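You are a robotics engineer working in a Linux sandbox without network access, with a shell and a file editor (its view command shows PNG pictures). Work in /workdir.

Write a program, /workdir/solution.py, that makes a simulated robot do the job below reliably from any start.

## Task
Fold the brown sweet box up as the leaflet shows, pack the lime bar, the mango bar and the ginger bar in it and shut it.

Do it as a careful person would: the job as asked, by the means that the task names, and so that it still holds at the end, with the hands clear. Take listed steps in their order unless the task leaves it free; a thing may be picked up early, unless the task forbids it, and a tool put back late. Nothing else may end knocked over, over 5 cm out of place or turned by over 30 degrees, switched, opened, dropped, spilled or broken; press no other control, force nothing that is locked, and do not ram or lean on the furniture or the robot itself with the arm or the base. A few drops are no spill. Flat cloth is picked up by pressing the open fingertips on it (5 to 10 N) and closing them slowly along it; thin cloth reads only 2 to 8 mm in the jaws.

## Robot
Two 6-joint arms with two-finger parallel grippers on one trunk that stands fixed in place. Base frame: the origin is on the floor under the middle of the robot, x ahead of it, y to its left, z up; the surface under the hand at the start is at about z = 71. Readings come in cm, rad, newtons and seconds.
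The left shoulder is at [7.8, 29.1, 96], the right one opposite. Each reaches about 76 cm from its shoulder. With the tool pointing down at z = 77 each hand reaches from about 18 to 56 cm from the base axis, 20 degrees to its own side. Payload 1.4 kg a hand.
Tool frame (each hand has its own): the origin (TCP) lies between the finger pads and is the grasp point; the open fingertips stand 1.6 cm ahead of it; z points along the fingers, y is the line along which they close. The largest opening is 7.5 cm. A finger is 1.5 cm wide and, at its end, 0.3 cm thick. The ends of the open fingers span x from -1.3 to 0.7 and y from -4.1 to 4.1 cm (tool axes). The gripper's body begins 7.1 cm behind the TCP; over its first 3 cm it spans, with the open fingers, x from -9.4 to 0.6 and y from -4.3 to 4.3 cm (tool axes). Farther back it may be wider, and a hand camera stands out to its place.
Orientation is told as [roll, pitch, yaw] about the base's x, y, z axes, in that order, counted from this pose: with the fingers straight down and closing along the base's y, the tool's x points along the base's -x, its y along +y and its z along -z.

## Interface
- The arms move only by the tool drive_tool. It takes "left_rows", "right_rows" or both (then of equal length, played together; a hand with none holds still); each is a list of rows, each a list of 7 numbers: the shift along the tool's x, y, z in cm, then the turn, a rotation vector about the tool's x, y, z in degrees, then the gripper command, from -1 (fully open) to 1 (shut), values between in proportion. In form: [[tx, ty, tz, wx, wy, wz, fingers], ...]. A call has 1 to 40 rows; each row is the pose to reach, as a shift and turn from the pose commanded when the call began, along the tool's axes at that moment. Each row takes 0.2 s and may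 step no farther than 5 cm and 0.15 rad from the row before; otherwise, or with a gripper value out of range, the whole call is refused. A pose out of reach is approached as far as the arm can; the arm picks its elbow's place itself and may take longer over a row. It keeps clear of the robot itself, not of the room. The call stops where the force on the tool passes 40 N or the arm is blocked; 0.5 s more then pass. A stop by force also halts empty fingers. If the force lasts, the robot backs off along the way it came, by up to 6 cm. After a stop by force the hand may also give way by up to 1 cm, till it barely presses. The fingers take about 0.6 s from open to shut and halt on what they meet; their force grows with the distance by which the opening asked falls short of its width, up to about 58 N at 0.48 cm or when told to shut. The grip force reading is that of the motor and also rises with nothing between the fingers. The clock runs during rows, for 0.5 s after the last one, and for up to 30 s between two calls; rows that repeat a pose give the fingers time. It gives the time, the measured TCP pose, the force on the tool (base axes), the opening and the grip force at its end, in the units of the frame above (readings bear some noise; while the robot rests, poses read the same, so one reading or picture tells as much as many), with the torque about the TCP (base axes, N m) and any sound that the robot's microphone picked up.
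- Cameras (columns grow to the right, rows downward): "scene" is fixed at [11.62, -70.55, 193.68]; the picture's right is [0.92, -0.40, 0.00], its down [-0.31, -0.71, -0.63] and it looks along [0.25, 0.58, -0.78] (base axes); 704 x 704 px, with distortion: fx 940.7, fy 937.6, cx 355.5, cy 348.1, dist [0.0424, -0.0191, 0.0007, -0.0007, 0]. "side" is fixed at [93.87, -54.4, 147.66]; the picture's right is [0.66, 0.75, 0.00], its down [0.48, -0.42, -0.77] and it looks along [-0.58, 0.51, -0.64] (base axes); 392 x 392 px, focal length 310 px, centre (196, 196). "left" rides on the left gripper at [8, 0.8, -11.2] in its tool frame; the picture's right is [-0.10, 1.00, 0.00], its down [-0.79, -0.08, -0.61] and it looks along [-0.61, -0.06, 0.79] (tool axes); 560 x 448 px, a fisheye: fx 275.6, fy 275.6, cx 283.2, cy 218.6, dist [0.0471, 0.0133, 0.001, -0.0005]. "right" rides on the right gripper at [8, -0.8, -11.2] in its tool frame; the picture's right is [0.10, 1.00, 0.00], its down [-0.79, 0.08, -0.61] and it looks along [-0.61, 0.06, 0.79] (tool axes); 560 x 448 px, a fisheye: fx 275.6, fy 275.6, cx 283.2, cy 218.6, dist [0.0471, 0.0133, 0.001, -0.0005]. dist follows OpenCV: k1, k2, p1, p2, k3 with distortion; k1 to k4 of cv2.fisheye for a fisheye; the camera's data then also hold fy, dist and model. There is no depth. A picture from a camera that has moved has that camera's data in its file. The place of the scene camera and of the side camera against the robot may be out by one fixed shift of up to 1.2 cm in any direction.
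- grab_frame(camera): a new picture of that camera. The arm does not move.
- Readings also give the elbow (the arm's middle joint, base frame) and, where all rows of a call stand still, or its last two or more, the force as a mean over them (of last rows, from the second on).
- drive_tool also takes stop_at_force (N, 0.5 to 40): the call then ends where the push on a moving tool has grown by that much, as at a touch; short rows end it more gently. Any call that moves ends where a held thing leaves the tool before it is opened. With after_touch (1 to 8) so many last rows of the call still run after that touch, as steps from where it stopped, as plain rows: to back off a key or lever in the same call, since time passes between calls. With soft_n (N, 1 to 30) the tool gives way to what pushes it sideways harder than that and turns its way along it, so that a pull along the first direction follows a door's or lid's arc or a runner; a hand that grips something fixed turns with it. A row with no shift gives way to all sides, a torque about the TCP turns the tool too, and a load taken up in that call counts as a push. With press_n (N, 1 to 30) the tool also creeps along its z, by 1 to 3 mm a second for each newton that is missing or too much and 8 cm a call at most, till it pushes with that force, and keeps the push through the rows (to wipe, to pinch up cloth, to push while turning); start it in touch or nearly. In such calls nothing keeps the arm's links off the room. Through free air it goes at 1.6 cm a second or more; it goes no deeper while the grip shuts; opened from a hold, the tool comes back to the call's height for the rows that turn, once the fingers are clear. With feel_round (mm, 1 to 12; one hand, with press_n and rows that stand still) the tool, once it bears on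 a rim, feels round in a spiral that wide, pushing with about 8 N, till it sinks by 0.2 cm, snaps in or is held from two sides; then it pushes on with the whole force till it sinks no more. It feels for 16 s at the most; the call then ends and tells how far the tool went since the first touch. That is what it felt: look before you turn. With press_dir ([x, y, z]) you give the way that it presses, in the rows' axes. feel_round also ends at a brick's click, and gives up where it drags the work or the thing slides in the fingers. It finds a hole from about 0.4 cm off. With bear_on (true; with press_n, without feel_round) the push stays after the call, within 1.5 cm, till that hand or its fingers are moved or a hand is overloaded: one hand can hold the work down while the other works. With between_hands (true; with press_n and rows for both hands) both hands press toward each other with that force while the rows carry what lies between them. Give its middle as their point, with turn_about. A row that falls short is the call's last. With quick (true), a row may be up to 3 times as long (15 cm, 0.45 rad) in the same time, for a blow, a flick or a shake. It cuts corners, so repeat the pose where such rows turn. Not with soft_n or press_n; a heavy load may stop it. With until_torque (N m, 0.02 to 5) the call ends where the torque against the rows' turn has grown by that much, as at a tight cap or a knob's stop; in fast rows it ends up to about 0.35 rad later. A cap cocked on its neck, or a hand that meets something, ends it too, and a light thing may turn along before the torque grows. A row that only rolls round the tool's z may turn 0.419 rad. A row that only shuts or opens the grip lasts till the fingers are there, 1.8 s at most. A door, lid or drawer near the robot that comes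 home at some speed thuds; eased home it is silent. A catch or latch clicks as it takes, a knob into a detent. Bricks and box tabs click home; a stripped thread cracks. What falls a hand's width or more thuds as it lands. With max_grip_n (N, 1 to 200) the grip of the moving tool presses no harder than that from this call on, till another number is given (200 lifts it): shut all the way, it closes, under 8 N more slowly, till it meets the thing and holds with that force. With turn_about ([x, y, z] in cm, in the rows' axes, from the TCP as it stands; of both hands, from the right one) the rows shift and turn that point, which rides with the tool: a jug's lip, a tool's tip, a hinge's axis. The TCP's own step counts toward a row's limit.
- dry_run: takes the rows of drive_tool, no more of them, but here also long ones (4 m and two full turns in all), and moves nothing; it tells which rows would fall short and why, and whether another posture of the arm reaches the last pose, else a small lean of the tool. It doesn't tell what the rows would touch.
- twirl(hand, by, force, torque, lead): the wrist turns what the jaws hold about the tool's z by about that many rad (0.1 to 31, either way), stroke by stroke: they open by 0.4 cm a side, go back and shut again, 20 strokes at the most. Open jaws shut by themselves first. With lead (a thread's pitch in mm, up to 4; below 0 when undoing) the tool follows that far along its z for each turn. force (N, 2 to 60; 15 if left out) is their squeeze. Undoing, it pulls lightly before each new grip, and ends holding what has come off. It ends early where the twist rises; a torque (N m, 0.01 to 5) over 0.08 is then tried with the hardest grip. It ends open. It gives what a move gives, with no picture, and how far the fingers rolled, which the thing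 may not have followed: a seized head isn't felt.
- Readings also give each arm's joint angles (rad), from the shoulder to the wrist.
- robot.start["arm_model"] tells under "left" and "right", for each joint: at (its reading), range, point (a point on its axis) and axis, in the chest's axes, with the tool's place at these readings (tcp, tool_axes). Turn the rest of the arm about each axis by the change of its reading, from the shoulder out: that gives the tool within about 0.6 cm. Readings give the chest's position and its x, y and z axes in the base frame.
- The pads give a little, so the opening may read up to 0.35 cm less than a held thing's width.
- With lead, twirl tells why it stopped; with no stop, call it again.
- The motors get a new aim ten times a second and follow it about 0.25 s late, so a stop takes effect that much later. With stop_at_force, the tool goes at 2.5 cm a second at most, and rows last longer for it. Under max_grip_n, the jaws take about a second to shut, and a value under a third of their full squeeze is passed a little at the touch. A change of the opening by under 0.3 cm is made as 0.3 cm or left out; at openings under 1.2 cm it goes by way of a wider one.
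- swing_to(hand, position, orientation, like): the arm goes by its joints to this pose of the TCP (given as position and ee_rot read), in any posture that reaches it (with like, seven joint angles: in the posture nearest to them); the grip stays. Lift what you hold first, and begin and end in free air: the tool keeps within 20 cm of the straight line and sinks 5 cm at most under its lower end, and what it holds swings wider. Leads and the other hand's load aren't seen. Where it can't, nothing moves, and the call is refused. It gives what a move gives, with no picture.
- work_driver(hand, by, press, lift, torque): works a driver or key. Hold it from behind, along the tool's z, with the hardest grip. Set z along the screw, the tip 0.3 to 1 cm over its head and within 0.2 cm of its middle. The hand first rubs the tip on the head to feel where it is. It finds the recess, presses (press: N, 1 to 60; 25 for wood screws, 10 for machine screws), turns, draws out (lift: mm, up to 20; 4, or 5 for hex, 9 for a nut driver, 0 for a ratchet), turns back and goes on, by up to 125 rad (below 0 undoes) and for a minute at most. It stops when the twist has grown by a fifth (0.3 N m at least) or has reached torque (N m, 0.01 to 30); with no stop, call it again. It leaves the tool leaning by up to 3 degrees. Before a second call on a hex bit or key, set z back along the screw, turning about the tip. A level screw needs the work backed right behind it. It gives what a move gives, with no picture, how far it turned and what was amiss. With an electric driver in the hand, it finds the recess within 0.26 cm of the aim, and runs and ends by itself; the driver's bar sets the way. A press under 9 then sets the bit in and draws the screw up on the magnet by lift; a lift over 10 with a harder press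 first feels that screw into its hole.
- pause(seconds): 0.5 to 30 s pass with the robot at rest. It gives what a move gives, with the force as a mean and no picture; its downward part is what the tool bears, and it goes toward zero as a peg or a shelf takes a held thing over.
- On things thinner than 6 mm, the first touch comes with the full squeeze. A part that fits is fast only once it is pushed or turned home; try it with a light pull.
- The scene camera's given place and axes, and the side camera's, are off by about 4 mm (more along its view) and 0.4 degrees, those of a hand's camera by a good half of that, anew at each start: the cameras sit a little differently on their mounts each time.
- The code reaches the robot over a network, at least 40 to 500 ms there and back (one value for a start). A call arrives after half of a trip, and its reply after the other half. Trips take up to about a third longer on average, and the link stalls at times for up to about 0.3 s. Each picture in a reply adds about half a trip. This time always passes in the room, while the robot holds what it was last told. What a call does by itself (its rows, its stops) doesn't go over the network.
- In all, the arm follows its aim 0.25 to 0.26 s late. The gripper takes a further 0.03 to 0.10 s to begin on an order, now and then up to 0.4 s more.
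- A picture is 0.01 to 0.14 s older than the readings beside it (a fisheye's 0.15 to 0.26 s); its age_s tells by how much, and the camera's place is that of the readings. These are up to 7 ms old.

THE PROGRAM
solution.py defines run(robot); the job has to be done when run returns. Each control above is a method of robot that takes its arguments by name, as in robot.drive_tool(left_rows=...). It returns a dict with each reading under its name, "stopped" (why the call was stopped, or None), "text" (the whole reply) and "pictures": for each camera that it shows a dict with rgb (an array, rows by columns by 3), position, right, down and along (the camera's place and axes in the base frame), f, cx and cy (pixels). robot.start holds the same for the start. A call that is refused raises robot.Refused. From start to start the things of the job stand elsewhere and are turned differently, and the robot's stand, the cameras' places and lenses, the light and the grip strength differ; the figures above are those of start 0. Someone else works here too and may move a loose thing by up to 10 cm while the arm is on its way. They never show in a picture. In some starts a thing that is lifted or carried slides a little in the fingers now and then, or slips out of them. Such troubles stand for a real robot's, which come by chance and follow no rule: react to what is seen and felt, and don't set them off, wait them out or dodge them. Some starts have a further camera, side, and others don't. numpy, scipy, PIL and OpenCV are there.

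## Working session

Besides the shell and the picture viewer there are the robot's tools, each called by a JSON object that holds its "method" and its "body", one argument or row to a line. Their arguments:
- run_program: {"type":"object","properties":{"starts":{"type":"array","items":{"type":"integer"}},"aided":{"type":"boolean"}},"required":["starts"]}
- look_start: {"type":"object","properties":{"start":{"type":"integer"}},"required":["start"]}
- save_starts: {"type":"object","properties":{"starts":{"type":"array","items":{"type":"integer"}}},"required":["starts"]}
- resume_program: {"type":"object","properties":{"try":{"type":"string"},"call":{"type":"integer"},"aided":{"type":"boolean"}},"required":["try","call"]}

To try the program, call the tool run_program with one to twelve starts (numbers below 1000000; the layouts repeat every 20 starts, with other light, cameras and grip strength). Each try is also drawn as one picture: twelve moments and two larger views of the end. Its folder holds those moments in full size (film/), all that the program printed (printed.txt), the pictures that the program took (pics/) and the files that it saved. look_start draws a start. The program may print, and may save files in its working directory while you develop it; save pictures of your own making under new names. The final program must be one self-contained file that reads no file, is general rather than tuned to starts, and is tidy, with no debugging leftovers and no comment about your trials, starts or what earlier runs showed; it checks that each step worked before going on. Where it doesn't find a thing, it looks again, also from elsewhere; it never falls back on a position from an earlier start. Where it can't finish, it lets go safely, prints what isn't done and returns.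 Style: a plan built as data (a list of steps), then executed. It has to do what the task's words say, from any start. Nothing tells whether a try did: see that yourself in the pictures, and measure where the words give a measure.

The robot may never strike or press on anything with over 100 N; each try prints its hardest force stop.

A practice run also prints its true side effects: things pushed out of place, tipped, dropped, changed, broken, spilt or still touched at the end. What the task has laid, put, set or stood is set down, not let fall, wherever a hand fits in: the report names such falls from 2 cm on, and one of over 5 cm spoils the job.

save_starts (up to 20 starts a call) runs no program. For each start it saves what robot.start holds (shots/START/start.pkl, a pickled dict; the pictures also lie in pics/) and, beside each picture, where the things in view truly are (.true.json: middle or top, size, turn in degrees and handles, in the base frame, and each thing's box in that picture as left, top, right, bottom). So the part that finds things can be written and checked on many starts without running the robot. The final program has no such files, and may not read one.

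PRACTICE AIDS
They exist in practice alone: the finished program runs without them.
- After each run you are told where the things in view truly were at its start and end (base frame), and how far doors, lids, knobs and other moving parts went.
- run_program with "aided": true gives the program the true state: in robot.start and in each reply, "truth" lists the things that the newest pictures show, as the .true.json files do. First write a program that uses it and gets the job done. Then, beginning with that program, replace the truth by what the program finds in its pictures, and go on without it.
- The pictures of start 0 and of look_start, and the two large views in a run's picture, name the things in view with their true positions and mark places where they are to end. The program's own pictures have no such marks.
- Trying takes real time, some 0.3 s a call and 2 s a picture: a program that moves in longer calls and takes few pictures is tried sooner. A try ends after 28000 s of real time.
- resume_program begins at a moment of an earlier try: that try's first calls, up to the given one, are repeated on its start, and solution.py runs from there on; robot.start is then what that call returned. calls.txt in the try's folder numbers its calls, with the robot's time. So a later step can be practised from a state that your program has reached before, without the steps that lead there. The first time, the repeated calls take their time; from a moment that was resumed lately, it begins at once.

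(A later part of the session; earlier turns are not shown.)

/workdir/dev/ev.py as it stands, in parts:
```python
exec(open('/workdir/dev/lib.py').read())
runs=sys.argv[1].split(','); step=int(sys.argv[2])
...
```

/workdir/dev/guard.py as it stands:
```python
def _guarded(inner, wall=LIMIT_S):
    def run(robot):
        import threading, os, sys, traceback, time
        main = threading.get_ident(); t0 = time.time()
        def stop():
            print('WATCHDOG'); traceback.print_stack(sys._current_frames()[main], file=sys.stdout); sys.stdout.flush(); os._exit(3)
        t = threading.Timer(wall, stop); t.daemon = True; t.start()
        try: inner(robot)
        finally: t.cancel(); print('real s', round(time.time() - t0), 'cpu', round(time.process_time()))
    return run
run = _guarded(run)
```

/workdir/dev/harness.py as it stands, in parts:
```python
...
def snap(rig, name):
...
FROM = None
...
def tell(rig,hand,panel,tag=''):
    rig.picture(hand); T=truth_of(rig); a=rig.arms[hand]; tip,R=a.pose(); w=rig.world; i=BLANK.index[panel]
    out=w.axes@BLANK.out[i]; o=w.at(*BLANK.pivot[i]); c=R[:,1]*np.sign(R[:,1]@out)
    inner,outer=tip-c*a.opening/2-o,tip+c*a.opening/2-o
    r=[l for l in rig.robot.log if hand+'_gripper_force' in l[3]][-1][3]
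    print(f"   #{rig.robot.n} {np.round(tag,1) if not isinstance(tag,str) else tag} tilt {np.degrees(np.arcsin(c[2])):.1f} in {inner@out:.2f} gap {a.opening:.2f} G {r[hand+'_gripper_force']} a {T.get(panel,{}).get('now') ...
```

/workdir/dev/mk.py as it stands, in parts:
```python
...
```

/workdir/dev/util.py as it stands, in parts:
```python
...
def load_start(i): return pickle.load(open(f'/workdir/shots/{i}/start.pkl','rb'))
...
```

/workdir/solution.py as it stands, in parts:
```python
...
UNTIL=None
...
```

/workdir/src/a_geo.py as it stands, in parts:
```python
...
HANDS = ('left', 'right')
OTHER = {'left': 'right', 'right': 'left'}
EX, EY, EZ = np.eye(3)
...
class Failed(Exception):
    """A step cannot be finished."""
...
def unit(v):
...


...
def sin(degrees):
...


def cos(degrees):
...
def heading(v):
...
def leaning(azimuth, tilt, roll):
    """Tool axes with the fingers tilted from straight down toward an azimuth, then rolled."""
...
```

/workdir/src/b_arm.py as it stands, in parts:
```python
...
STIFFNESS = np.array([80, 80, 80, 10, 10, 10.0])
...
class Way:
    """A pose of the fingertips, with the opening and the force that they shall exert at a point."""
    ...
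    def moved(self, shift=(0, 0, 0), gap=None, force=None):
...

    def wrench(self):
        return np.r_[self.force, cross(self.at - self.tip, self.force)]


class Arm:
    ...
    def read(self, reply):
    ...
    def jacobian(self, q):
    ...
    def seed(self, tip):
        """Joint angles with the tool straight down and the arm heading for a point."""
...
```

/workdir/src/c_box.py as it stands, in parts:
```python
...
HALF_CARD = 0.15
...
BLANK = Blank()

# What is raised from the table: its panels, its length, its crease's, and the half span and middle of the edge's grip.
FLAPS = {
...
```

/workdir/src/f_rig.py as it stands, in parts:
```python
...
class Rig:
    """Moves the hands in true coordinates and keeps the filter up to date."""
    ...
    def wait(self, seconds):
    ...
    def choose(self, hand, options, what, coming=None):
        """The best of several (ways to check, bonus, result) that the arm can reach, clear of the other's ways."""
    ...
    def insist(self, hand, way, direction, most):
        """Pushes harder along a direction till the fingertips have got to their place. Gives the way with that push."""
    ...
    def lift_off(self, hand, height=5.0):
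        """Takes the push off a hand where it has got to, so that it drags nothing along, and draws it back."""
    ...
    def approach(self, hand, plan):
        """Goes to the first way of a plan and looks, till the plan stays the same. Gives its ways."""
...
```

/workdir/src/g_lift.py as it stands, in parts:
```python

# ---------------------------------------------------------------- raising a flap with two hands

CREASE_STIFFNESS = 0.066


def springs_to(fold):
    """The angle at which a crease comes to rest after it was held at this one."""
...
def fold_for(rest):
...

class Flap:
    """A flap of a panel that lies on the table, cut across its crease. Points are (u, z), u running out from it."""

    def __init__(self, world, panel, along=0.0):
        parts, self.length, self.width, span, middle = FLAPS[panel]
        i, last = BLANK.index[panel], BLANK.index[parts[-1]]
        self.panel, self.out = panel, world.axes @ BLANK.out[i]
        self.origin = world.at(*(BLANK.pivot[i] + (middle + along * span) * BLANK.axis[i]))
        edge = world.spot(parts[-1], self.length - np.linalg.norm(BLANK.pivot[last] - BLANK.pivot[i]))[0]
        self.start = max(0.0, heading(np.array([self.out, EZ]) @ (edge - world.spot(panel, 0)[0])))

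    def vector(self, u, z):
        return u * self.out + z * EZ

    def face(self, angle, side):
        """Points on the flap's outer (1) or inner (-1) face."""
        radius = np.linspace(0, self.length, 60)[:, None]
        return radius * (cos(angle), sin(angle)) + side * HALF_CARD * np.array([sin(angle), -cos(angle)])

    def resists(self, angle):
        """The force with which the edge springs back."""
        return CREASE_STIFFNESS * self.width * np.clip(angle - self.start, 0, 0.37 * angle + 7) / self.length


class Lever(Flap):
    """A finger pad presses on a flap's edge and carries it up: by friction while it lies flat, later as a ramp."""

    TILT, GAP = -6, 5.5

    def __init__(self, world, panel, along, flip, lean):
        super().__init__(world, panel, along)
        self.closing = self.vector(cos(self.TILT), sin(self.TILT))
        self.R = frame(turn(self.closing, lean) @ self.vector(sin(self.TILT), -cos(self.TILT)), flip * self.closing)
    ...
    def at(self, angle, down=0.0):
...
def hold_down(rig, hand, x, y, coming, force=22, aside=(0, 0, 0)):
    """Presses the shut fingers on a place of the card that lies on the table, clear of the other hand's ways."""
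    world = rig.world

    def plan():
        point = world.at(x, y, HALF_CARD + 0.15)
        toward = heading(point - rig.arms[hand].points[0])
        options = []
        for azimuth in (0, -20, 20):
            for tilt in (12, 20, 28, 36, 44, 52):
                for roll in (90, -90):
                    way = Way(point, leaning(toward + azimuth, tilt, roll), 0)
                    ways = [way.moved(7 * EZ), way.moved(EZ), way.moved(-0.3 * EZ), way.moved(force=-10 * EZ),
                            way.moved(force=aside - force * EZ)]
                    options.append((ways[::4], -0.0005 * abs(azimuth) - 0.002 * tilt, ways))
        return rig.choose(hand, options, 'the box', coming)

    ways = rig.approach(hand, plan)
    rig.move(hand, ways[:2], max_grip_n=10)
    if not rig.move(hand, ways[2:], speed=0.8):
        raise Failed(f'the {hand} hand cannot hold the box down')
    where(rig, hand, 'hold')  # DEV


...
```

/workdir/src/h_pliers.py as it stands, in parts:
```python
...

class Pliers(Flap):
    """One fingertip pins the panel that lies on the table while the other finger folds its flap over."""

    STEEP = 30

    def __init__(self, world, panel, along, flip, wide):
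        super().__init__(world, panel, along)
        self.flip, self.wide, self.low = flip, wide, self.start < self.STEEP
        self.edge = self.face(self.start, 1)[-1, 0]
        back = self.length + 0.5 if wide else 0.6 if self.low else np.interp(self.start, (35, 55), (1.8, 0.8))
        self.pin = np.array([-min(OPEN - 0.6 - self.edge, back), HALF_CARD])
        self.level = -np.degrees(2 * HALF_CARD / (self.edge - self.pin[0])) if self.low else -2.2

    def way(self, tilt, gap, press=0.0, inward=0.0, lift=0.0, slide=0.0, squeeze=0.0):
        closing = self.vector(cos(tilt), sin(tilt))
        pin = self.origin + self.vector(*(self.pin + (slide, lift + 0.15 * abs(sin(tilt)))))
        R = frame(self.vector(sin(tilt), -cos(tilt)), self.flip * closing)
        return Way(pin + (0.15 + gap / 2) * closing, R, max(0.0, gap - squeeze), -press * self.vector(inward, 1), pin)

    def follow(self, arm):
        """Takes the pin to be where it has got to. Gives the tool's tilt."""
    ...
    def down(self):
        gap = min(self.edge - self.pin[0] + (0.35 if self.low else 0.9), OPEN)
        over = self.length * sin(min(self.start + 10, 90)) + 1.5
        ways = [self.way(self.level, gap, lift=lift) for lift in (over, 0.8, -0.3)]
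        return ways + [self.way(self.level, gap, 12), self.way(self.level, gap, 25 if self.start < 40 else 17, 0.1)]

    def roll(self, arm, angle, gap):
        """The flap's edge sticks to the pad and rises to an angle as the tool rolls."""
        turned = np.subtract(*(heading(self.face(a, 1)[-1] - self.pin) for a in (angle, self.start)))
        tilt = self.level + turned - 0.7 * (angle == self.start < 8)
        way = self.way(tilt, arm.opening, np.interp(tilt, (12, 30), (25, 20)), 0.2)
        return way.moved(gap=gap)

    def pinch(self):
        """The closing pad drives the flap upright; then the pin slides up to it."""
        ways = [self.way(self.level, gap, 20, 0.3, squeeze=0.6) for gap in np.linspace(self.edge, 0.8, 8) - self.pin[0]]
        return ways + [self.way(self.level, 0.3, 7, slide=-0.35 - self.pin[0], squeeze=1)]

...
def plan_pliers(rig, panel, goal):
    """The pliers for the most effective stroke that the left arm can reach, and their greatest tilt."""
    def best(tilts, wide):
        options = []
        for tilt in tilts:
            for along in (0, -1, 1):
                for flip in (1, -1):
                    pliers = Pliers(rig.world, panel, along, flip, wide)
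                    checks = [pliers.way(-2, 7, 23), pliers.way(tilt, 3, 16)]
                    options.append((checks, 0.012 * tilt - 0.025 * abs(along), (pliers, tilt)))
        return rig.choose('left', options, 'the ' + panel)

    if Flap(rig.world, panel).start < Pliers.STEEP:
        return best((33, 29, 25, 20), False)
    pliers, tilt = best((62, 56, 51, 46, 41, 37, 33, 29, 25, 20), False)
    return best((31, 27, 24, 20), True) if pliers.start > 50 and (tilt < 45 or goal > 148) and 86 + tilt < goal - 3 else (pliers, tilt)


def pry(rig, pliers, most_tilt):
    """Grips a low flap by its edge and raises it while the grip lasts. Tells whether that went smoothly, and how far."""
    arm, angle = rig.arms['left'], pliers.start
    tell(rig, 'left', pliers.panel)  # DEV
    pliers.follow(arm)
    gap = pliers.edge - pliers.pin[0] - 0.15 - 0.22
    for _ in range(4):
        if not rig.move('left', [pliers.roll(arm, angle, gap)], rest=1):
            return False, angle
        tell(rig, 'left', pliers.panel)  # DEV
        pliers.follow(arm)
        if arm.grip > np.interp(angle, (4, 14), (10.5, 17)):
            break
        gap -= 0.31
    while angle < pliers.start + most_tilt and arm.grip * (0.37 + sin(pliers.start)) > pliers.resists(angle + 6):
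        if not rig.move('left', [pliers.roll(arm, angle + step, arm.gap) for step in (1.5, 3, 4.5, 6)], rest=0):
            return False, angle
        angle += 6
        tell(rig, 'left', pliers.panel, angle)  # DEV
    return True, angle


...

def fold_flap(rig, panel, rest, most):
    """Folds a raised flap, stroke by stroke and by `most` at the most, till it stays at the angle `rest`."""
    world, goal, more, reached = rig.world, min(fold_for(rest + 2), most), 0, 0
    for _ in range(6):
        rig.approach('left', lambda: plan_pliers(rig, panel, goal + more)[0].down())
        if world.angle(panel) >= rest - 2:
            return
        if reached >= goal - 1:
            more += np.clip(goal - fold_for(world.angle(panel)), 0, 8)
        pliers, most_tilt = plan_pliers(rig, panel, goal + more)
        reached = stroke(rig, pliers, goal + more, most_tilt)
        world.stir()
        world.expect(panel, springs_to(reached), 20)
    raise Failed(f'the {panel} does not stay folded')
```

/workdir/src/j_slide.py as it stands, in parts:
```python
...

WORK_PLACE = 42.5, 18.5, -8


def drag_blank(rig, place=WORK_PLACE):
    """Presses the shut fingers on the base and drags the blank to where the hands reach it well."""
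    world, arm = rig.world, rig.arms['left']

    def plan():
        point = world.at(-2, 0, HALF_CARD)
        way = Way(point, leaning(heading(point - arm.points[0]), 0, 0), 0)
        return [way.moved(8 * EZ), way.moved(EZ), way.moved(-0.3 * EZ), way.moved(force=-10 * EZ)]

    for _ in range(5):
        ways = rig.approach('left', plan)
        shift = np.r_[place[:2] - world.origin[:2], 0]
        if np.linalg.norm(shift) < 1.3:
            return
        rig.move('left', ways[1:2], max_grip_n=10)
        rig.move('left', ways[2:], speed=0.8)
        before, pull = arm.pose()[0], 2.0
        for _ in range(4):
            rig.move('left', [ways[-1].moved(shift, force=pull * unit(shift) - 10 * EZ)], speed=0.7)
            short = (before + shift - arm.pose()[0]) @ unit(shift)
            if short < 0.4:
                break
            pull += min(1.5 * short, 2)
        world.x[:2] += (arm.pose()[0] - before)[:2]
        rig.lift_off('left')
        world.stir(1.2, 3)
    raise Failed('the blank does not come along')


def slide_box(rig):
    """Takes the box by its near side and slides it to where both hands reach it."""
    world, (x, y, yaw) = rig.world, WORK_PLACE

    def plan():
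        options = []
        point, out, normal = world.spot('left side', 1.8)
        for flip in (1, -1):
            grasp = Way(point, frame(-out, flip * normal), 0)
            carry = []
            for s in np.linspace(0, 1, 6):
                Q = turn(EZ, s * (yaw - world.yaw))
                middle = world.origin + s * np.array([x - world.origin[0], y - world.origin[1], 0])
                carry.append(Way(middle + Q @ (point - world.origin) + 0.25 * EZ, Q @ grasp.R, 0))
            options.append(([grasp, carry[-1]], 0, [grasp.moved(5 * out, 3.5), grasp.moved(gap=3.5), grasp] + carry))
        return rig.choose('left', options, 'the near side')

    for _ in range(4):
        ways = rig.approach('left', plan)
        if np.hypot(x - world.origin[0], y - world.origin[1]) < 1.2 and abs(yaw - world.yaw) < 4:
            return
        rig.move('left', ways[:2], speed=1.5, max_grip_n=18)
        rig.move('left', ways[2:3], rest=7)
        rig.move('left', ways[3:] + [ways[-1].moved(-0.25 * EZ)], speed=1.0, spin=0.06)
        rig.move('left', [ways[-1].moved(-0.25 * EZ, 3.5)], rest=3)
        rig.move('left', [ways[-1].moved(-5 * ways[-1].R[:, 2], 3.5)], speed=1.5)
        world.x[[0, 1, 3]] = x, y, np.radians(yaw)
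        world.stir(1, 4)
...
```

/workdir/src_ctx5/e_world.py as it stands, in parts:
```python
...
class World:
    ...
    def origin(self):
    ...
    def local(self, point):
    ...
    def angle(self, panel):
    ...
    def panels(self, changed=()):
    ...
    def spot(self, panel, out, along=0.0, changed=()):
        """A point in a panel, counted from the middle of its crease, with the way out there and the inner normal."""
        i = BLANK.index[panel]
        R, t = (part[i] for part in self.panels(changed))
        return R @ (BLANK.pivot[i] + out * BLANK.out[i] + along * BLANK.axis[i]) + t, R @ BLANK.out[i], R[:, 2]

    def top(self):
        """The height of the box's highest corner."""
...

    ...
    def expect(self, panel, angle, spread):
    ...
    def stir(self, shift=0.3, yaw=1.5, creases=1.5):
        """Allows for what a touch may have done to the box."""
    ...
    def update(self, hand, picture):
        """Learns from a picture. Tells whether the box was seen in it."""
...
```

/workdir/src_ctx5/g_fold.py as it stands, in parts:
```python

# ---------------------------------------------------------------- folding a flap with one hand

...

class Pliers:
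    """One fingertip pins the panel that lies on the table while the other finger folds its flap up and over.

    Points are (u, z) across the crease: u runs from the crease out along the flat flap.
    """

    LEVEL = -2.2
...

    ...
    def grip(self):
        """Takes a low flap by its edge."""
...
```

```bash
cd /workdir
python3 - <<'E'
s=open('/workdir/src/g_lift.py').read()
flap=s[:s.index('class Lever')].replace('raising a flap with two hands','folding a flap with one hand')
p=open('/workdir/src/h_pliers.py').read()
p=p[p.index('class Pliers'):]
a=flap.index('class Flap:'); head=flap[:a]
p=p.replace('''class Pliers(Flap):
    """One fingertip pins the panel that lies on the table while the other finger folds its flap over."""
''','''class Pliers:
    """One fingertip pins the panel that lies on the table while the other finger folds its flap up and over.

    Points are (u, z) across the crease: u runs from the crease out along the flat flap.
    """
''')
p=p.replace('''        super().__init__(world, panel, along)
        self.flip,''','''        i = BLANK.index[panel]
        self.length, self.width, span, middle = FLAPS[panel]
        self.panel, self.out, self.start = panel, world.axes @ BLANK.out[i], max(0.0, world.angle(panel))
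        self.origin = world.at(*(BLANK.pivot[i] + (middle + along * span) * BLANK.axis[i]))
        self.flip,''')
p=p.replace("0.6 if self.low","np.interp(self.start, (3, 10), (0.9, 0.7)) if self.low")
p=p.replace("    def way(self, tilt", flap[flap.index('    def vector'):].rstrip()+"\n\n    def way(self, tilt")
p=p.replace("""        if arm.grip > np.interp(angle, (4, 14), (10.5, 17)):
            break
""","""        if arm.grip > np.interp(angle, (4, 14), (10.5, 17)) or arm.grip > 7 and arm.opening < pliers.edge - 0.05:
            break
""")
p=p.replace("if Flap(rig.world, panel).start < Pliers.STEEP:\n        return best((33, 29, 25, 20), False)","if rig.world.angle(panel) < Pliers.STEEP:\n        return best((41, 35, 29, 23), False)")
p=p.replace("while angle < pliers.start + most_tilt and","while angle < min(goal, pliers.start + most_tilt) and").replace("def pry(rig, pliers, most_tilt)","def pry(rig, pliers, goal, most_tilt)").replace("pry(rig, pliers, most_tilt)","pry(rig, pliers, goal, most_tilt)")
p=p.replace("        tell(rig, 'left', pliers.panel, angle)  # DEV\n","").replace("""        tell(rig, 'left', pliers.panel)  # DEV
        pliers.follow(arm)
        if arm.grip""","""        pliers.follow(arm)
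        if arm.grip""").replace("""    tell(rig, 'left', pliers.panel)  # DEV
    pliers.follow(arm)
    gap =""","""    pliers.follow(arm)
    gap =""").replace("    while angle < min(goal","    tell(rig, 'left', pliers.panel)  # DEV\n    while angle < min(goal")
p=p.replace("def fold_flap(rig, panel, rest, most):","def fold_flap(rig, panel, rest, most, place):").replace("""    for _ in range(6):
        rig.approach""","""    for _ in range(12):
        drag_box(rig, *place)
        rig.approach""")
open('/workdir/src/h_pliers.py','w').write(head+p)
import os; os.remove('/workdir/src/g_lift.py')

s=open('/workdir/src/c_box.py').read()
s=s[:s.index('# What is raised')]+'''# The flaps that are raised from the table: length, length of the crease, and half span and middle of the edge's grip.
FLAPS = {
    'left side': (4.73, 13.7, 2.5, 0),
    'right side': (4.73, 13.7, 2.5, 0),
    'inner wall': (4.65, 15.7, 1.2, 0),
    'left lid wing': (3.95, 12, 1.6, 0.8),
    'right lid wing': (3.95, 12, 1.6, -0.8),
    'lid flap': (3.93, 14.4, 2.5, 0),
}
'''
open('/workdir/src/c_box.py','w').write(s)

s=open('/workdir/src/j_slide.py').read()
s=s.replace("WORK_PLACE = 42.5, 18.5, -8\n\n\n","")
s=s.replace('''def drag_blank(rig, place=WORK_PLACE):
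    """Presses the shut fingers on the base and drags the blank to where the hands reach it well."""
    world, arm = rig.world, rig.arms['left']
''','''def drag_box(rig, x, y, slack=2.5):
    """Presses the shut fingers on the base and drags the box to a place, unless it is near enough."""
    world, arm = rig.world, rig.arms['left']
    if world.origin[0] > x - 1.5 and np.linalg.norm((x, y) - world.origin[:2]) < slack:
        return
''').replace("world.at(-2, 0, HALF_CARD)","world.at(np.clip(44 - world.origin[0], -3, 3), 0, HALF_CARD)").replace("np.r_[place[:2] - world.origin[:2], 0]","np.r_[(x, y) - world.origin[:2], 0]")
s=s.replace("def slide_box(rig):","def slide_box(rig, x, y, yaw):").replace("world, (x, y, yaw) = rig.world, WORK_PLACE","world = rig.world")
open('/workdir/src/j_slide.py','w').write(s)

s=open('/workdir/src/b_arm.py').read()
s=s.replace('''    def wrench(self):''','''    def clearance(self, points):
        """How far points stay from the fingers and the gripper's body."""
        x, y, z = ((points - self.tip) @ self.R).T
        finger = np.max([z, x - 0.6, 0.7 * (z - x - 0.8), np.abs(y) - self.gap / 2 - 0.3 + 0.23 * z,
                         self.gap / 2 - np.abs(y)], 0)
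        body = np.max([z + 8.7, x - 1, -x - 9.4, np.abs(y) - 5], 0)
        return np.minimum(finger, body).min(initial=10)

    def wrench(self):''')
open('/workdir/src/b_arm.py','w').write(s)
s=open('/workdir/src/e_world.py').read()
s=s.replace('''    def top(self):''','''    def rims(self, without=()):
        """Points on the edges of the panels that stand up from the table."""
        R, t = self.panels()
        points = np.einsum('nij,nj->ni', R[BLANK.owner], BLANK.points) + t[BLANK.owner]
        return points[(points[:, 2] > self.origin[2] + 1) & ~np.isin(BLANK.owner, [BLANK.index[name] for name in without])]

    def top(self):''')
open('/workdir/src/e_world.py','w').write(s)
E
cat > src/k_ears.py <<'E'


# ---------------------------------------------------------------- pushing with one hand while the other holds

FINGERS = np.array([(x, y, -h) for h in np.arange(0, 8.1, 0.5) for x in (0.6, -0.8 - h) for y in (-0.3 - 0.23 * h, 0.3 + 0.23 * h)])


def hold_down(rig, hand, x, y, azimuth, tilt, force):
    """Presses the shut fingers on the base, tilted toward an azimuth of the box, and leaves them there."""
    world = rig.world

    def plan():
        point, rims, options = world.at(x, y, HALF_CARD + 0.15), world.rims(), []
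        for more_azimuth in (0, -12, 12, -24, 24):
            for more_tilt in (0, -6, 6, -12):
                for roll in (90, -90):
                    way = Way(point, leaning(world.yaw + azimuth + more_azimuth, tilt + more_tilt, roll), 0)
                    ways = [way.moved(7 * EZ), way.moved(EZ), way.moved(-0.3 * EZ), way.moved(force=-force / 2 * EZ),
                            way.moved(force=-force * EZ)]
                    if way.clearance(rims) > 0.6:
                        options.append((ways[::4], -0.002 * abs(more_azimuth) - 0.004 * abs(more_tilt), ways))
        return rig.choose(hand, options, 'the base')

    ways = rig.approach(hand, plan)
    rig.move(hand, ways[:2], max_grip_n=10)
    if not rig.move(hand, ways[2:], speed=0.8):
        raise Failed(f'the {hand} hand cannot hold the box down')
    where(rig, hand, 'hold')  # DEV


def plan_ear(rig, hand, ear, goal):
    """Ways that bring the shut fingers down behind an ear, push it round and let it go."""
    world, start, side = rig.world, rig.world.angle(ear), ear.split()[0] + ' side'
    radius, top = (4.6 if 'front' in ear else 3.9), world.origin[2] + 4.6
    toward = heading(world.spot(ear, 0)[0] - rig.arms[hand].points[0])
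    rims = world.rims([ear])

    def pushing(R, angle, force=0.0):
        point, _, normal = world.spot(ear, radius, changed={ear: angle})
        tip = np.r_[point[:2], point[2] - 0.9]
        fingers = tip + FINGERS @ R.T
        height = top + 6 * sin(max(angle, 0)) * cos(world.angle(side))
        reach = ((fingers[fingers[:, 2] < height] - point) @ normal).max() + HALF_CARD
        flat = unit(normal * (1, 1, 0))
        return Way(tip - reach * flat / (flat @ normal), R, 0, force * flat, point), reach

    options = []
    for tilt in (0, 12, 22, 32):
        for roll in range(-105, 106, 15):
            R = leaning(toward, tilt, roll)
            ways, reaches = zip(*(pushing(R, angle, angle / 40) for angle in np.linspace(start - 14, goal, 5)))
            if min(way.clearance(rims) for way in ways) > 0.3:
                options.append((ways, -0.03 * reaches[-1] - 0.03 * np.mean(reaches) - 0.002 * tilt, R))
    R = rig.choose(hand, options, 'the ' + ear)
    first = pushing(R, start - 14)[0]
    push = [pushing(R, angle, np.interp(angle, (start, goal), (0.5, 3)))[0] for angle in np.arange(goal, start - 10, -10)[::-1]]
    back = [pushing(R, angle)[0] for angle in np.linspace(goal - 10, springs_to(goal) - 22, 6)]
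    return [first.moved(6 * EZ), first], push, back + [back[-1].moved(6 * EZ)]


def fold_ear(rig, hand, ear, rest=88):
    world, goal = rig.world, fold_for(rest + 1)
    for _ in range(5):
        rig.approach(hand, lambda: plan_ear(rig, hand, ear, goal)[0])
        if world.angle(ear) >= rest - 4:
            return
        down, push, back = plan_ear(rig, hand, ear, goal)
        rig.move(hand, down, speed=1.5, max_grip_n=10)
        rig.move(hand, push, speed=1.0)
        peek(rig, hand, ear)  # DEV
        last = rig.insist(hand, push[-1], unit(push[-1].force), 7)
        print('     force', last.force)  # DEV
        peek(rig, hand, ear)  # DEV
        rig.wait(4)
        rig.move(hand, back, speed=1.2)
        world.stir()
        world.expect(ear, springs_to(goal), 20)
        goal = min(goal + 6, 168)
    raise Failed(f'the {ear} does not stay folded')


def let_go(rig, hand):
    rig.lift_off(hand, 9)
    rig.park(hand)
E
cat > dev/x2.py <<'E'
def find(rig):
    rig.world.update('left',rig.robot.start['pictures']['left']); rig.survey('left')
def park(rig,h): rig.park(h)
def survey(rig,h): rig.survey(h)
P=(40.5,18.5)
STEPS=[('find',find),
 ('side',fold_flap,'left side',79,141,(46,17.5,8)),
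 ('slide',slide_box,*P,-8),
 ('far',fold_flap,'right side',79,141,P),
 ('iw',fold_flap,'inner wall',18,60,P),
 ('parkl',park,'left'),
 ('surv',survey,'right'),
 ('holdr',hold_down,'right',0,-3,75,36,14),
 ('lbe',fold_ear,'left','left back ear'),
 ('rbe',fold_ear,'left','right back ear'),
 ('gor',let_go,'right'),
 ('holdl',hold_down,'left',0,2.5,-50,36,20),
 ('lfe',fold_ear,'right','left front ear'),
 ('rfe',fold_ear,'right','right front ear'),
]
def main(rig):
    names=[s[0] for s in STEPS]
    for name,f,*a in STEPS[names.index(FROM) if FROM else 0:]:
        snap(rig,name)
        if name==UNTIL: return
        f(rig,*a)
    snap(rig,'end')
E
cat > dev/mock.py <<'E'
# kinematic dry test of planning code (no pictures): returns a rig with the box at a pose
exec(open('/workdir/dev/lib.py').read())
class FakeRobot:
    def __init__(s,st): s.start=load_start(st)
def where(*a): pass
peek=tell=where
def put(rig,h,way):
    arm=rig.arms[h]; true,aim,load,_=arm.plan(way,arm.seed(way.tip)); arm.q=arm.aim=aim; arm.load=load; arm.command=aim+load/STIFFNESS; arm.gap=arm.opening=way.gap
    full=0.01*arm.jacobian(true).T@way.wrench(); z=way.R[:,2]; w=rig.world
    return f"{h[0]} at {w.local(way.tip).round(1)} tilt {np.degrees(np.arccos(-z[2])):.0f} az {heading(z)-w.yaw:.0f} x {heading(way.R[:,0])-w.yaw:.0f} q {np.degrees(true).round()} cap {np.linalg.norm(load)/(np.linalg.norm(full)+1e-9):.2f}"
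def fake(st=1,x=48,y=18,yaw=-6,**ang):
    rig=Rig(FakeRobot(st)); rig.world.x[:4]=x,y,73.15,np.radians(yaw)
    for k,v in ang.items(): rig.world.expect(k.replace('_',' '),v,1)
    for h in HANDS:
        arm=rig.arms[h]; az=25*np.sign(arm.points[0,1]); put(rig,h,Way(np.r_[arm.points[0,:2]+24*np.array([cos(az),sin(az)]),96],leaning(az,0,0),7))
    rig.approach=lambda h,plan: plan()
    def move(h,ways,*a,**k): rig.said=put(rig,h,ways[-1]); return True
    rig.move=move; rig.wait=lambda s:0
    return rig
E
cat > dev/t5.py <<'E'
exec(open('/workdir/dev/mock.py').read())
for x,y,yaw in ((40.5,18.5,-8),(42,20,-2),(39,17,-14)):
  for holder,hold,ears in (('right',(0,-3,75,36,14),('left back ear','right back ear')),('left',(0,2.5,-50,36,20),('left front ear','right front ear'))):
    done=dict(left_back_ear=88,right_back_ear=88) if holder=='left' else {}
    r=fake(1,x,y,yaw,left_side=81,right_side=81,inner_wall=20,**done)
    try: hold_down(r,holder,*hold); print(r.said)
    except Failed as e: print(e); continue
    for ear in ears:
        try: d,p,b=plan_ear(r,OTHER[holder],ear,152); print('  ',ear,put(r,OTHER[holder],p[-1]))
        except Failed as e: print('  ',e)
        r.world.expect(ear,88,1)
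E
time python3 dev/t5.py
```

```text
r at [-0.  -3.   0.3] tilt 36 az 75 x 165 q [45. 57. 85.  3. 77. 72.] cap 0.78
   left back ear l at [-5.9  3.8  1.8] tilt 0 az 8 x -149 q [  9.  32. 117.  31.  90.  31.] cap 1.00
   right back ear l at [4.4 4.7 1.8] tilt 0 az 8 x -150 q [ 8. 50. 84. 46. 90. 30.] cap 1.00
l at [0.  2.5 0.3] tilt 30 az -50 x -140 q [ -2.  36. 123.   4.  64.  34.] cap 1.00
   left front ear r at [-5.6 -3.2  1.8] tilt 32 az 68 x -147 q [55. 52. 85. 12. 88. 26.] cap 1.00
   right front ear r at [ 5.2 -3.4  1.8] tilt 32 az 52 x -162 q [47. 62. 64. 22. 91. 32.] cap 1.00
r at [-0.  -3.   0.3] tilt 36 az 75 x 165 q [44. 64. 71. 12. 73. 66.] cap 0.79
   left back ear l at [-5.9  3.8  1.8] tilt 0 az 2 x -154 q [  7.  33. 115.  32.  90.  31.] cap 1.00
   right back ear l at [4.2 4.7 1.8] tilt 0 az 2 x -152 q [ 4. 51. 82. 47. 90. 30.] cap 1.00
l at [-0.   2.5  0.3] tilt 30 az -50 x -140 q [ -4.  37. 123.   2.  65.  38.] cap 1.00
   left front ear r at [-5.6 -3.2  1.8] tilt 22 az 60 x 150 q [52. 57. 74. 27. 88. 85.] cap 1.00
   right front ear r at [ 5.2 -3.4  1.8] tilt 32 az 46 x 176 q [46. 69. 51. 28. 91. 46.] cap 1.00
r at [-0.  -3.   0.3] tilt 36 az 75 x 165 q [47. 52. 97. -4. 82. 78.] cap 0.78
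   left back ear l at [-5.9  3.8  1.8] tilt 0 az 14 x -145 q [ 11.  31. 119.  30.  90.  32.] cap 1.00
   right back ear l at [4.5 4.6 1.8] tilt 0 az 14 x -147 q [11. 48. 86. 45. 90. 30.] cap 1.00
l at [0.  2.5 0.3] tilt 30 az -50 x -140 q [  1.  36. 123.   6.  63.  30.] cap 1.00
   the right hand cannot reach the left front ear
   right front ear r at [ 5.7 -3.1  1.8] tilt 32 az 58 x 135 q [ 44.  52.  92.   4.  90. 105.] cap 1.00
real	0m5.414s
user	0m5.306s
sys	0m0.112s
```

```bash
cd /workdir && sed -i "s/'left',0,2.5,-50,36,20/'left',1.5,2.5,-65,40,20/" dev/x2.py && sed -i "s/(0,2.5,-50,36,20)/(1.5,2.5,-65,40,20)/" dev/t5.py && python3 dev/t5.py | grep -v back | cut -c1-110 && LIMIT=1500 dev/mk.py dev/x2.py
```

```text
r at [-0.  -3.   0.3] tilt 36 az 75 x 165 q [45. 57. 85.  3. 77. 72.] cap 0.78
the left hand cannot reach the base
r at [-0.  -3.   0.3] tilt 36 az 75 x 165 q [44. 64. 71. 12. 73. 66.] cap 0.79
the left hand cannot reach the base
r at [-0.  -3.   0.3] tilt 36 az 75 x 165 q [47. 52. 97. -4. 82. 78.] cap 0.78
the left hand cannot reach the base
```

{"method": "run_program", "body": {
  "starts": [1],
  "aided": true
}}

```text
start 1: the program ran to its end; ended at 261 s after 168 calls; force stops 0; side effects: none; picture: runs/040_start1/film.png
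truly, at the start (base frame, cm): brown sweet box middle [48.5, 18.4, 73.1], turned -6.0 degrees; lime bar middle [40.9, -11.4, 74.7], turned -91.0 degrees; brown sweet box inside top [48.5, 18.5, 73.3], turned -6.0 degrees; mango bar middle [48.9, -11.4, 74.7], turned -91.0 degrees; ginger bar middle [56.9, -11.5, 74.7], turned -91.0 degrees; brown sweet box left side middle [38.0, 19.6, 73.1], turned to -0.0 degrees (shut 90.0, open 0.0); brown sweet box left front ear middle [36.9, 9.9, 73.1], turned to -0.0 degrees (shut 90.0, open 0.0); brown sweet box left back ear middle [39.1, 29.0, 73.1], turned to 0.0 degrees (shut 90.0, open 0.0); sweets board middle [48.9, -11.4, 73.4], turned -91.0 degrees; brown sweet box front wall middle [47.4, 8.9, 73.1], turned to -0.0 degrees (shut 90.0, open 0.0); brown sweet box wall top middle [47.1, 6.2, 73.1], turned to -0.0 degrees (shut 90.0, open 0.0); brown sweet box back wall middle [49.5, 27.8, 73.1], turned to -0.0 degrees (shut 90.0, open 0.0); brown sweet box inner wall middle [46.8, 3.6, 73.1], turned to 0.0 degrees (shut 90.0, open 0.0); brown sweet box left lid wing middle [41.2, 38.2, 73.1], turned to 0.0 degrees (shut 90.0, open 0.0); brown sweet box right side middle [58.9, 17.2, 73.1], turned to -0.0 degrees (shut 90.0, open 0.0); brown sweet box lid middle [50.6, 36.8, 73.1], turned to 0.0 degrees (shut 90.0, open 0.0)
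truly, at the end (base frame, cm): brown sweet box middle [47.1, 17.6, 73.2], turned -10.0 degrees; lime bar middle [40.9, -11.4, 74.7], turned -91.0 degrees; brown sweet box inside top [47.2, 17.8, 73.3], turned -10.0 degrees; mango bar middle [48.9, -11.4, 74.7], turned -91.0 degrees; ginger bar middle [56.9, -11.5, 74.7], turned -91.0 degrees; brown sweet box left side middle [37.1, 19.3, 74.4], turned to 31.2 degrees (shut 90.0, open 0.0); brown sweet box left back ear middle [38.7, 28.6, 74.4], turned to 0.0 degrees (shut 90.0, open 0.0); brown sweet box left front ear middle [35.5, 9.7, 74.4], turned to -0.0 degrees (shut 90.0, open 0.0); brown sweet box back wall middle [48.7, 27.0, 73.1], turned to -0.0 degrees (shut 90.0, open 0.0); brown sweet box front wall middle [45.5, 8.2, 73.2], turned to 0.2 degrees (shut 90.0, open 0.0); brown sweet box wall top middle [45.1, 5.6, 73.2], turned to -0.0 degrees (shut 90.0, open 0.0); brown sweet box left lid wing middle [41.0, 37.7, 73.2], turned to 0.4 degrees (shut 90.0, open 0.0); brown sweet box inner wall middle [44.6, 2.9, 73.2], turned to -0.0 degrees (shut 90.0, open 0.0); brown sweet box lid middle [50.2, 35.9, 73.1], turned to 0.0 degrees (shut 90.0, open 0.0); brown sweet box right side middle [57.5, 15.8, 73.2], turned to 0.1 degrees (shut 90.0, open 0.0); brown sweet box right back ear middle [59.1, 25.2, 73.2], turned to 0.0 degrees (shut 90.0, open 0.0)
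truly, parts that move: brown sweet box left side turns from 90 (shut) to 0 (open) degrees: -0 at the start, -0 to 57.7 on the way, 31.2 at the end; brown sweet box left front ear turns from 90 (shut) to 0 (open) degrees: -0 at the start, -0 to -0 on the way, -0 at the end; brown sweet box left back ear turns from 90 (shut) to 0 (open) degrees: 0 at the start, 0 to 0 on the way, 0 at the end; brown sweet box front wall turns from 90 (shut) to 0 (open) degrees: -0 at the start, -0 to 0.8 on the way, 0.2 at the end; brown sweet box wall top turns from 90 (shut) to 0 (open) degrees: -0 at the start, -0 to -0 on the way, -0 at the end; brown sweet box back wall turns from 90 (shut) to 0 (open) degrees: -0 at the start, -0 to -0 on the way, -0 at the end; brown sweet box inner wall turns from 90 (shut) to 0 (open) degrees: 0 at the start, 0 to 0 on the way, -0 at the end; brown sweet box left lid wing turns from 90 (shut) to 0 (open) degrees: 0 at the start, 0 to 0.5 on the way, 0.4 at the end
real s 321 cpu 11
```

```bash
cd /workdir && for r in runs/040*; do cat $r/out.txt | cut -c1-150; done
```

```text
== find @1 t=1.1
  #1 l WIDE 0.95/173 box 46.9 17.6 -8 err(-1.6 -0.8 -0.6 -2 t0)
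  #3 l 0.96/211 box 46.8 17.9 -6 err(-1.7 -0.5 -0.4 0 t0)
== side @4 t=5.3
  #6 l 0.94/96 box 46.7 17.8 -6 err(-1.8 -0.6 -0.1 -0 t0)
   #12  tilt -3.2 in 0.47 gap 4.35 G 10.9 a 0.3
   #18 30.0 tilt 29.6 in 0.56 gap 4.30 G 9.7 a 32.5
  #24 l 0.94/96 box 46.8 17.6 -7 err(-1.7 -0.7 -0.2 -0 t0) ls 12/13
   #29  tilt -2.9 in 0.42 gap 4.39 G 7.5 a 13.6
   #32 24.5 tilt 9.7 in 0.51 gap 4.35 G 4.8 a 26.1
  #38 l 0.93/95 box 46.8 17.6 -8 err(-1.7 -0.7 -0.2 0 t0)
   #43  tilt -3.1 in 0.39 gap 4.39 G 10.6 a 14.5
   #47 stopped in row 4 (left hand): the held thing left the tool; the commanded pose is now the measured one
  #53 l 0.93/101 box 46.8 17.7 -8 err(-1.7 -0.6 -0.1 0 t0)
   #58  tilt -2.9 in 0.46 gap 4.33 G 7.4 a 16.1
   #62 33.2 tilt 16.7 in 0.60 gap 4.26 G 4.5 a 35.6
  #68 l 0.93/98 box 46.7 17.5 -9 err(-1.7 -0.7 -0.1 0 t0)
   #73  tilt -3.0 in 0.50 gap 4.30 G 9.4 a 16.8
   #76 stopped in row 4 (left hand): the held thing left the tool; the commanded pose is now the measured one
  #82 l 0.93/98 box 46.5 17.5 -9 err(-1.8 -0.7 -0.1 0 t0)
   #87  tilt -2.9 in 0.47 gap 4.43 G 7.6 a 16.3
   #90 27.2 tilt 10.2 in 0.58 gap 4.39 G 5.0 a 29.7
  #96 l 0.93/99 box 46.3 17.5 -10 err(-1.8 -0.7 -0.1 0 t0)
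   #100 stopped in row 2 (left hand): the held thing left the tool; the commanded pose is now the measured one
  #106 l 0.93/92 box 46.3 17.5 -9 err(-1.7 -0.5 -0.1 1 t0) ls 12/13
   #110  tilt -3.0 in 0.58 gap 4.37 G 12.6 a 13.0
   #116 42.3 tilt 30.1 in 0.71 gap 4.28 G 7.9 a 45.9
  #122 l 0.92/91 box 46.1 17.4 -10 err(-1.7 -0.6 -0.1 -0 t0) ls 22/23
   #128  tilt -3.5 in 0.82 gap 3.99 G 11.1 a 23.0
   #134 51.9 tilt 31.3 in 0.81 gap 3.97 G 10.1 a 57.7
  #140 l 0.86/93 box 45.8 17.3 -11 err(-1.7 -0.7 -0.1 0 t0) ls 29/30
   #145 stopped in row 2 (left hand): the held thing left the tool; the commanded pose is now the measured one
  #151 l 0.88/90 box 45.5 17.3 -11 err(-1.7 -0.7 -0.1 -0 t0)
   #155 stopped in row 2 (left hand): the held thing left the tool; the commanded pose is now the measured one
  #161 l 0.88/85 box 45.4 17.3 -10 err(-1.7 -0.5 -0.1 -0 t0)
   #165 stopped in row 2 (left hand): the held thing left the tool; the commanded pose is now the measured one
Traceback (most recent call last):
  File "solution.py", line 1310, in run
    try: main(rig)
         ~~~~^^^^^
  File "solution.py", line 1347, in main
    f(rig,*a)
    ~^^^^^^^^
  File "solution.py", line 1081, in fold_flap
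    raise Failed(f'the {panel} does not stay folded')
<run_path>.Failed: the left side does not stay folded
```

```bash
cd /workdir && python3 - <<'E'
s=open('/workdir/src/h_pliers.py').read()
s=s.replace("np.interp(self.start, (3, 10), (0.9, 0.7)) if self.low","0.35 if self.low")
s=s.replace("""        self.level = -np.degrees(2 * HALF_CARD / (self.edge - self.pin[0])) if self.low else -2.2
""","""        self.level = np.degrees(np.interp(self.start, (3, 10), (-0.26, -0.15)) / (self.edge - self.pin[0]))
""")
a=s.index("    def roll(self"); b=s.index("    def pinch(self")
s=s[:a]+'''    def roll(self, arm, angle, gap):
        """The flap's edge sticks to the pad and rises to an angle as the tool rolls."""
        tilt = self.level + np.subtract(*(heading(self.face(a, 1)[-1] - self.pin) for a in (angle, self.start)))
        return self.way(tilt, arm.opening, np.interp(tilt, (12, 30), (25, 20)), 0.2).moved(gap=gap)

'''+s[b:]
a=s.index("def pry("); b=s.index("    tell(rig, 'left', pliers.panel)  # DEV\n    while")
s=s[:a]+'''def pry(rig, pliers, goal, most_tilt):
    """Grips a low flap by its edge and raises it while the grip lasts. Tells whether that went smoothly, and how far."""
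    arm, angle = rig.arms['left'], pliers.start
    pliers.level -= np.clip(pliers.follow(arm) - pliers.level, -1.5, 1.5)
    width, wanted = pliers.edge - pliers.pin[0] - 0.15, np.interp(angle, (4, 14), (13, 19))
    for _ in range(6):
        if arm.gap < width + 0.1:
            rig.move('left', [pliers.roll(arm, angle, width + 0.15)], rest=0)
        rig.move('left', [pliers.roll(arm, angle, width - wanted / PAD_STIFFNESS)])
        pliers.follow(arm)
        tell(rig, 'left', pliers.panel, width)  # DEV
        if arm.grip > 0.78 * wanted:
            break
        width = arm.gap + (arm.grip / PAD_STIFFNESS if arm.grip > 1 else -0.05)
'''+s[b+len("    tell(rig, 'left', pliers.panel)  # DEV\n"):]
s=s.replace("CREASE_STIFFNESS = 0.066\n","CREASE_STIFFNESS = 0.066\nPAD_STIFFNESS = 57\n")
open('/workdir/src/h_pliers.py','w').write(s)
s=open('/workdir/dev/harness.py').read()
s=s.replace("np.round(tag,1)","np.round(tag,2)")
open('/workdir/dev/harness.py','w').write(s)
E
cat > dev/t6.py <<'E'
exec(open('/workdir/dev/mock.py').read())
for hold in ((0,2.5,-50,36,20),(2,2.5,-50,36,20),(2,3,-35,40,20),(3,2.5,-50,30,20),(2,1.5,-75,30,20),(2,2.5,-90,26,20)):
  out=[]
  for x,y,yaw in ((40.5,18.5,-8),(42,20,-2),(39,17,-14),(39,20,-8),(42,17,-8)):
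    r=fake(1,x,y,yaw,left_side=81,right_side=81,inner_wall=20,left_back_ear=88,right_back_ear=88)
    try: hold_down(r,'left',*hold); o=r.said.split(' q ')[0][-22:]
    except Failed as e: out.append('H'); continue
    for ear in ('left front ear','right front ear'):
        try: d,p,b=plan_ear(r,'right',ear,152); o+='+'
        except Failed as e: o+='-'
        r.world.expect(ear,88,1)
    out.append(o)
  print(hold,out)
E
python3 dev/t6.py
```

```text
(0, 2.5, -50, 36, 20) [' tilt 30 az -50 x -140++', ' tilt 30 az -50 x -140++', ' tilt 30 az -50 x -140-+', ' tilt 30 az -50 x -140-+', ' tilt 30 az -50 x -140++']
(2, 2.5, -50, 36, 20) ['3] tilt 24 az -26 x 64--', '3] tilt 24 az -26 x 64--', '3] tilt 24 az -26 x 64--', '3] tilt 24 az -26 x 64--', '3] tilt 24 az -26 x 64--']
(2, 3, -35, 40, 20) ['3] tilt 28 az -23 x 67--', '3] tilt 28 az -23 x 67--', '3] tilt 28 az -23 x 67-+', '3] tilt 28 az -23 x 67-+', '3] tilt 28 az -23 x 67--']
(3, 2.5, -50, 30, 20) ['3] tilt 24 az -26 x 64--', '3] tilt 24 az -26 x 64--', '3] tilt 24 az -26 x 64--', '3] tilt 24 az -26 x 64--', '3] tilt 24 az -26 x 64--']
(2, 1.5, -75, 30, 20) [' tilt 18 az -75 x -165++', ' tilt 18 az -75 x -165++', ' tilt 18 az -75 x -165-+', ' tilt 18 az -75 x -165++', ' tilt 18 az -75 x -165++']
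(2, 2.5, -90, 26, 20) ['] tilt 14 az -90 x 180++', '] tilt 14 az -90 x 180++', '] tilt 14 az -90 x 180++', '] tilt 14 az -90 x 180++', '] tilt 14 az -90 x 180++']
```

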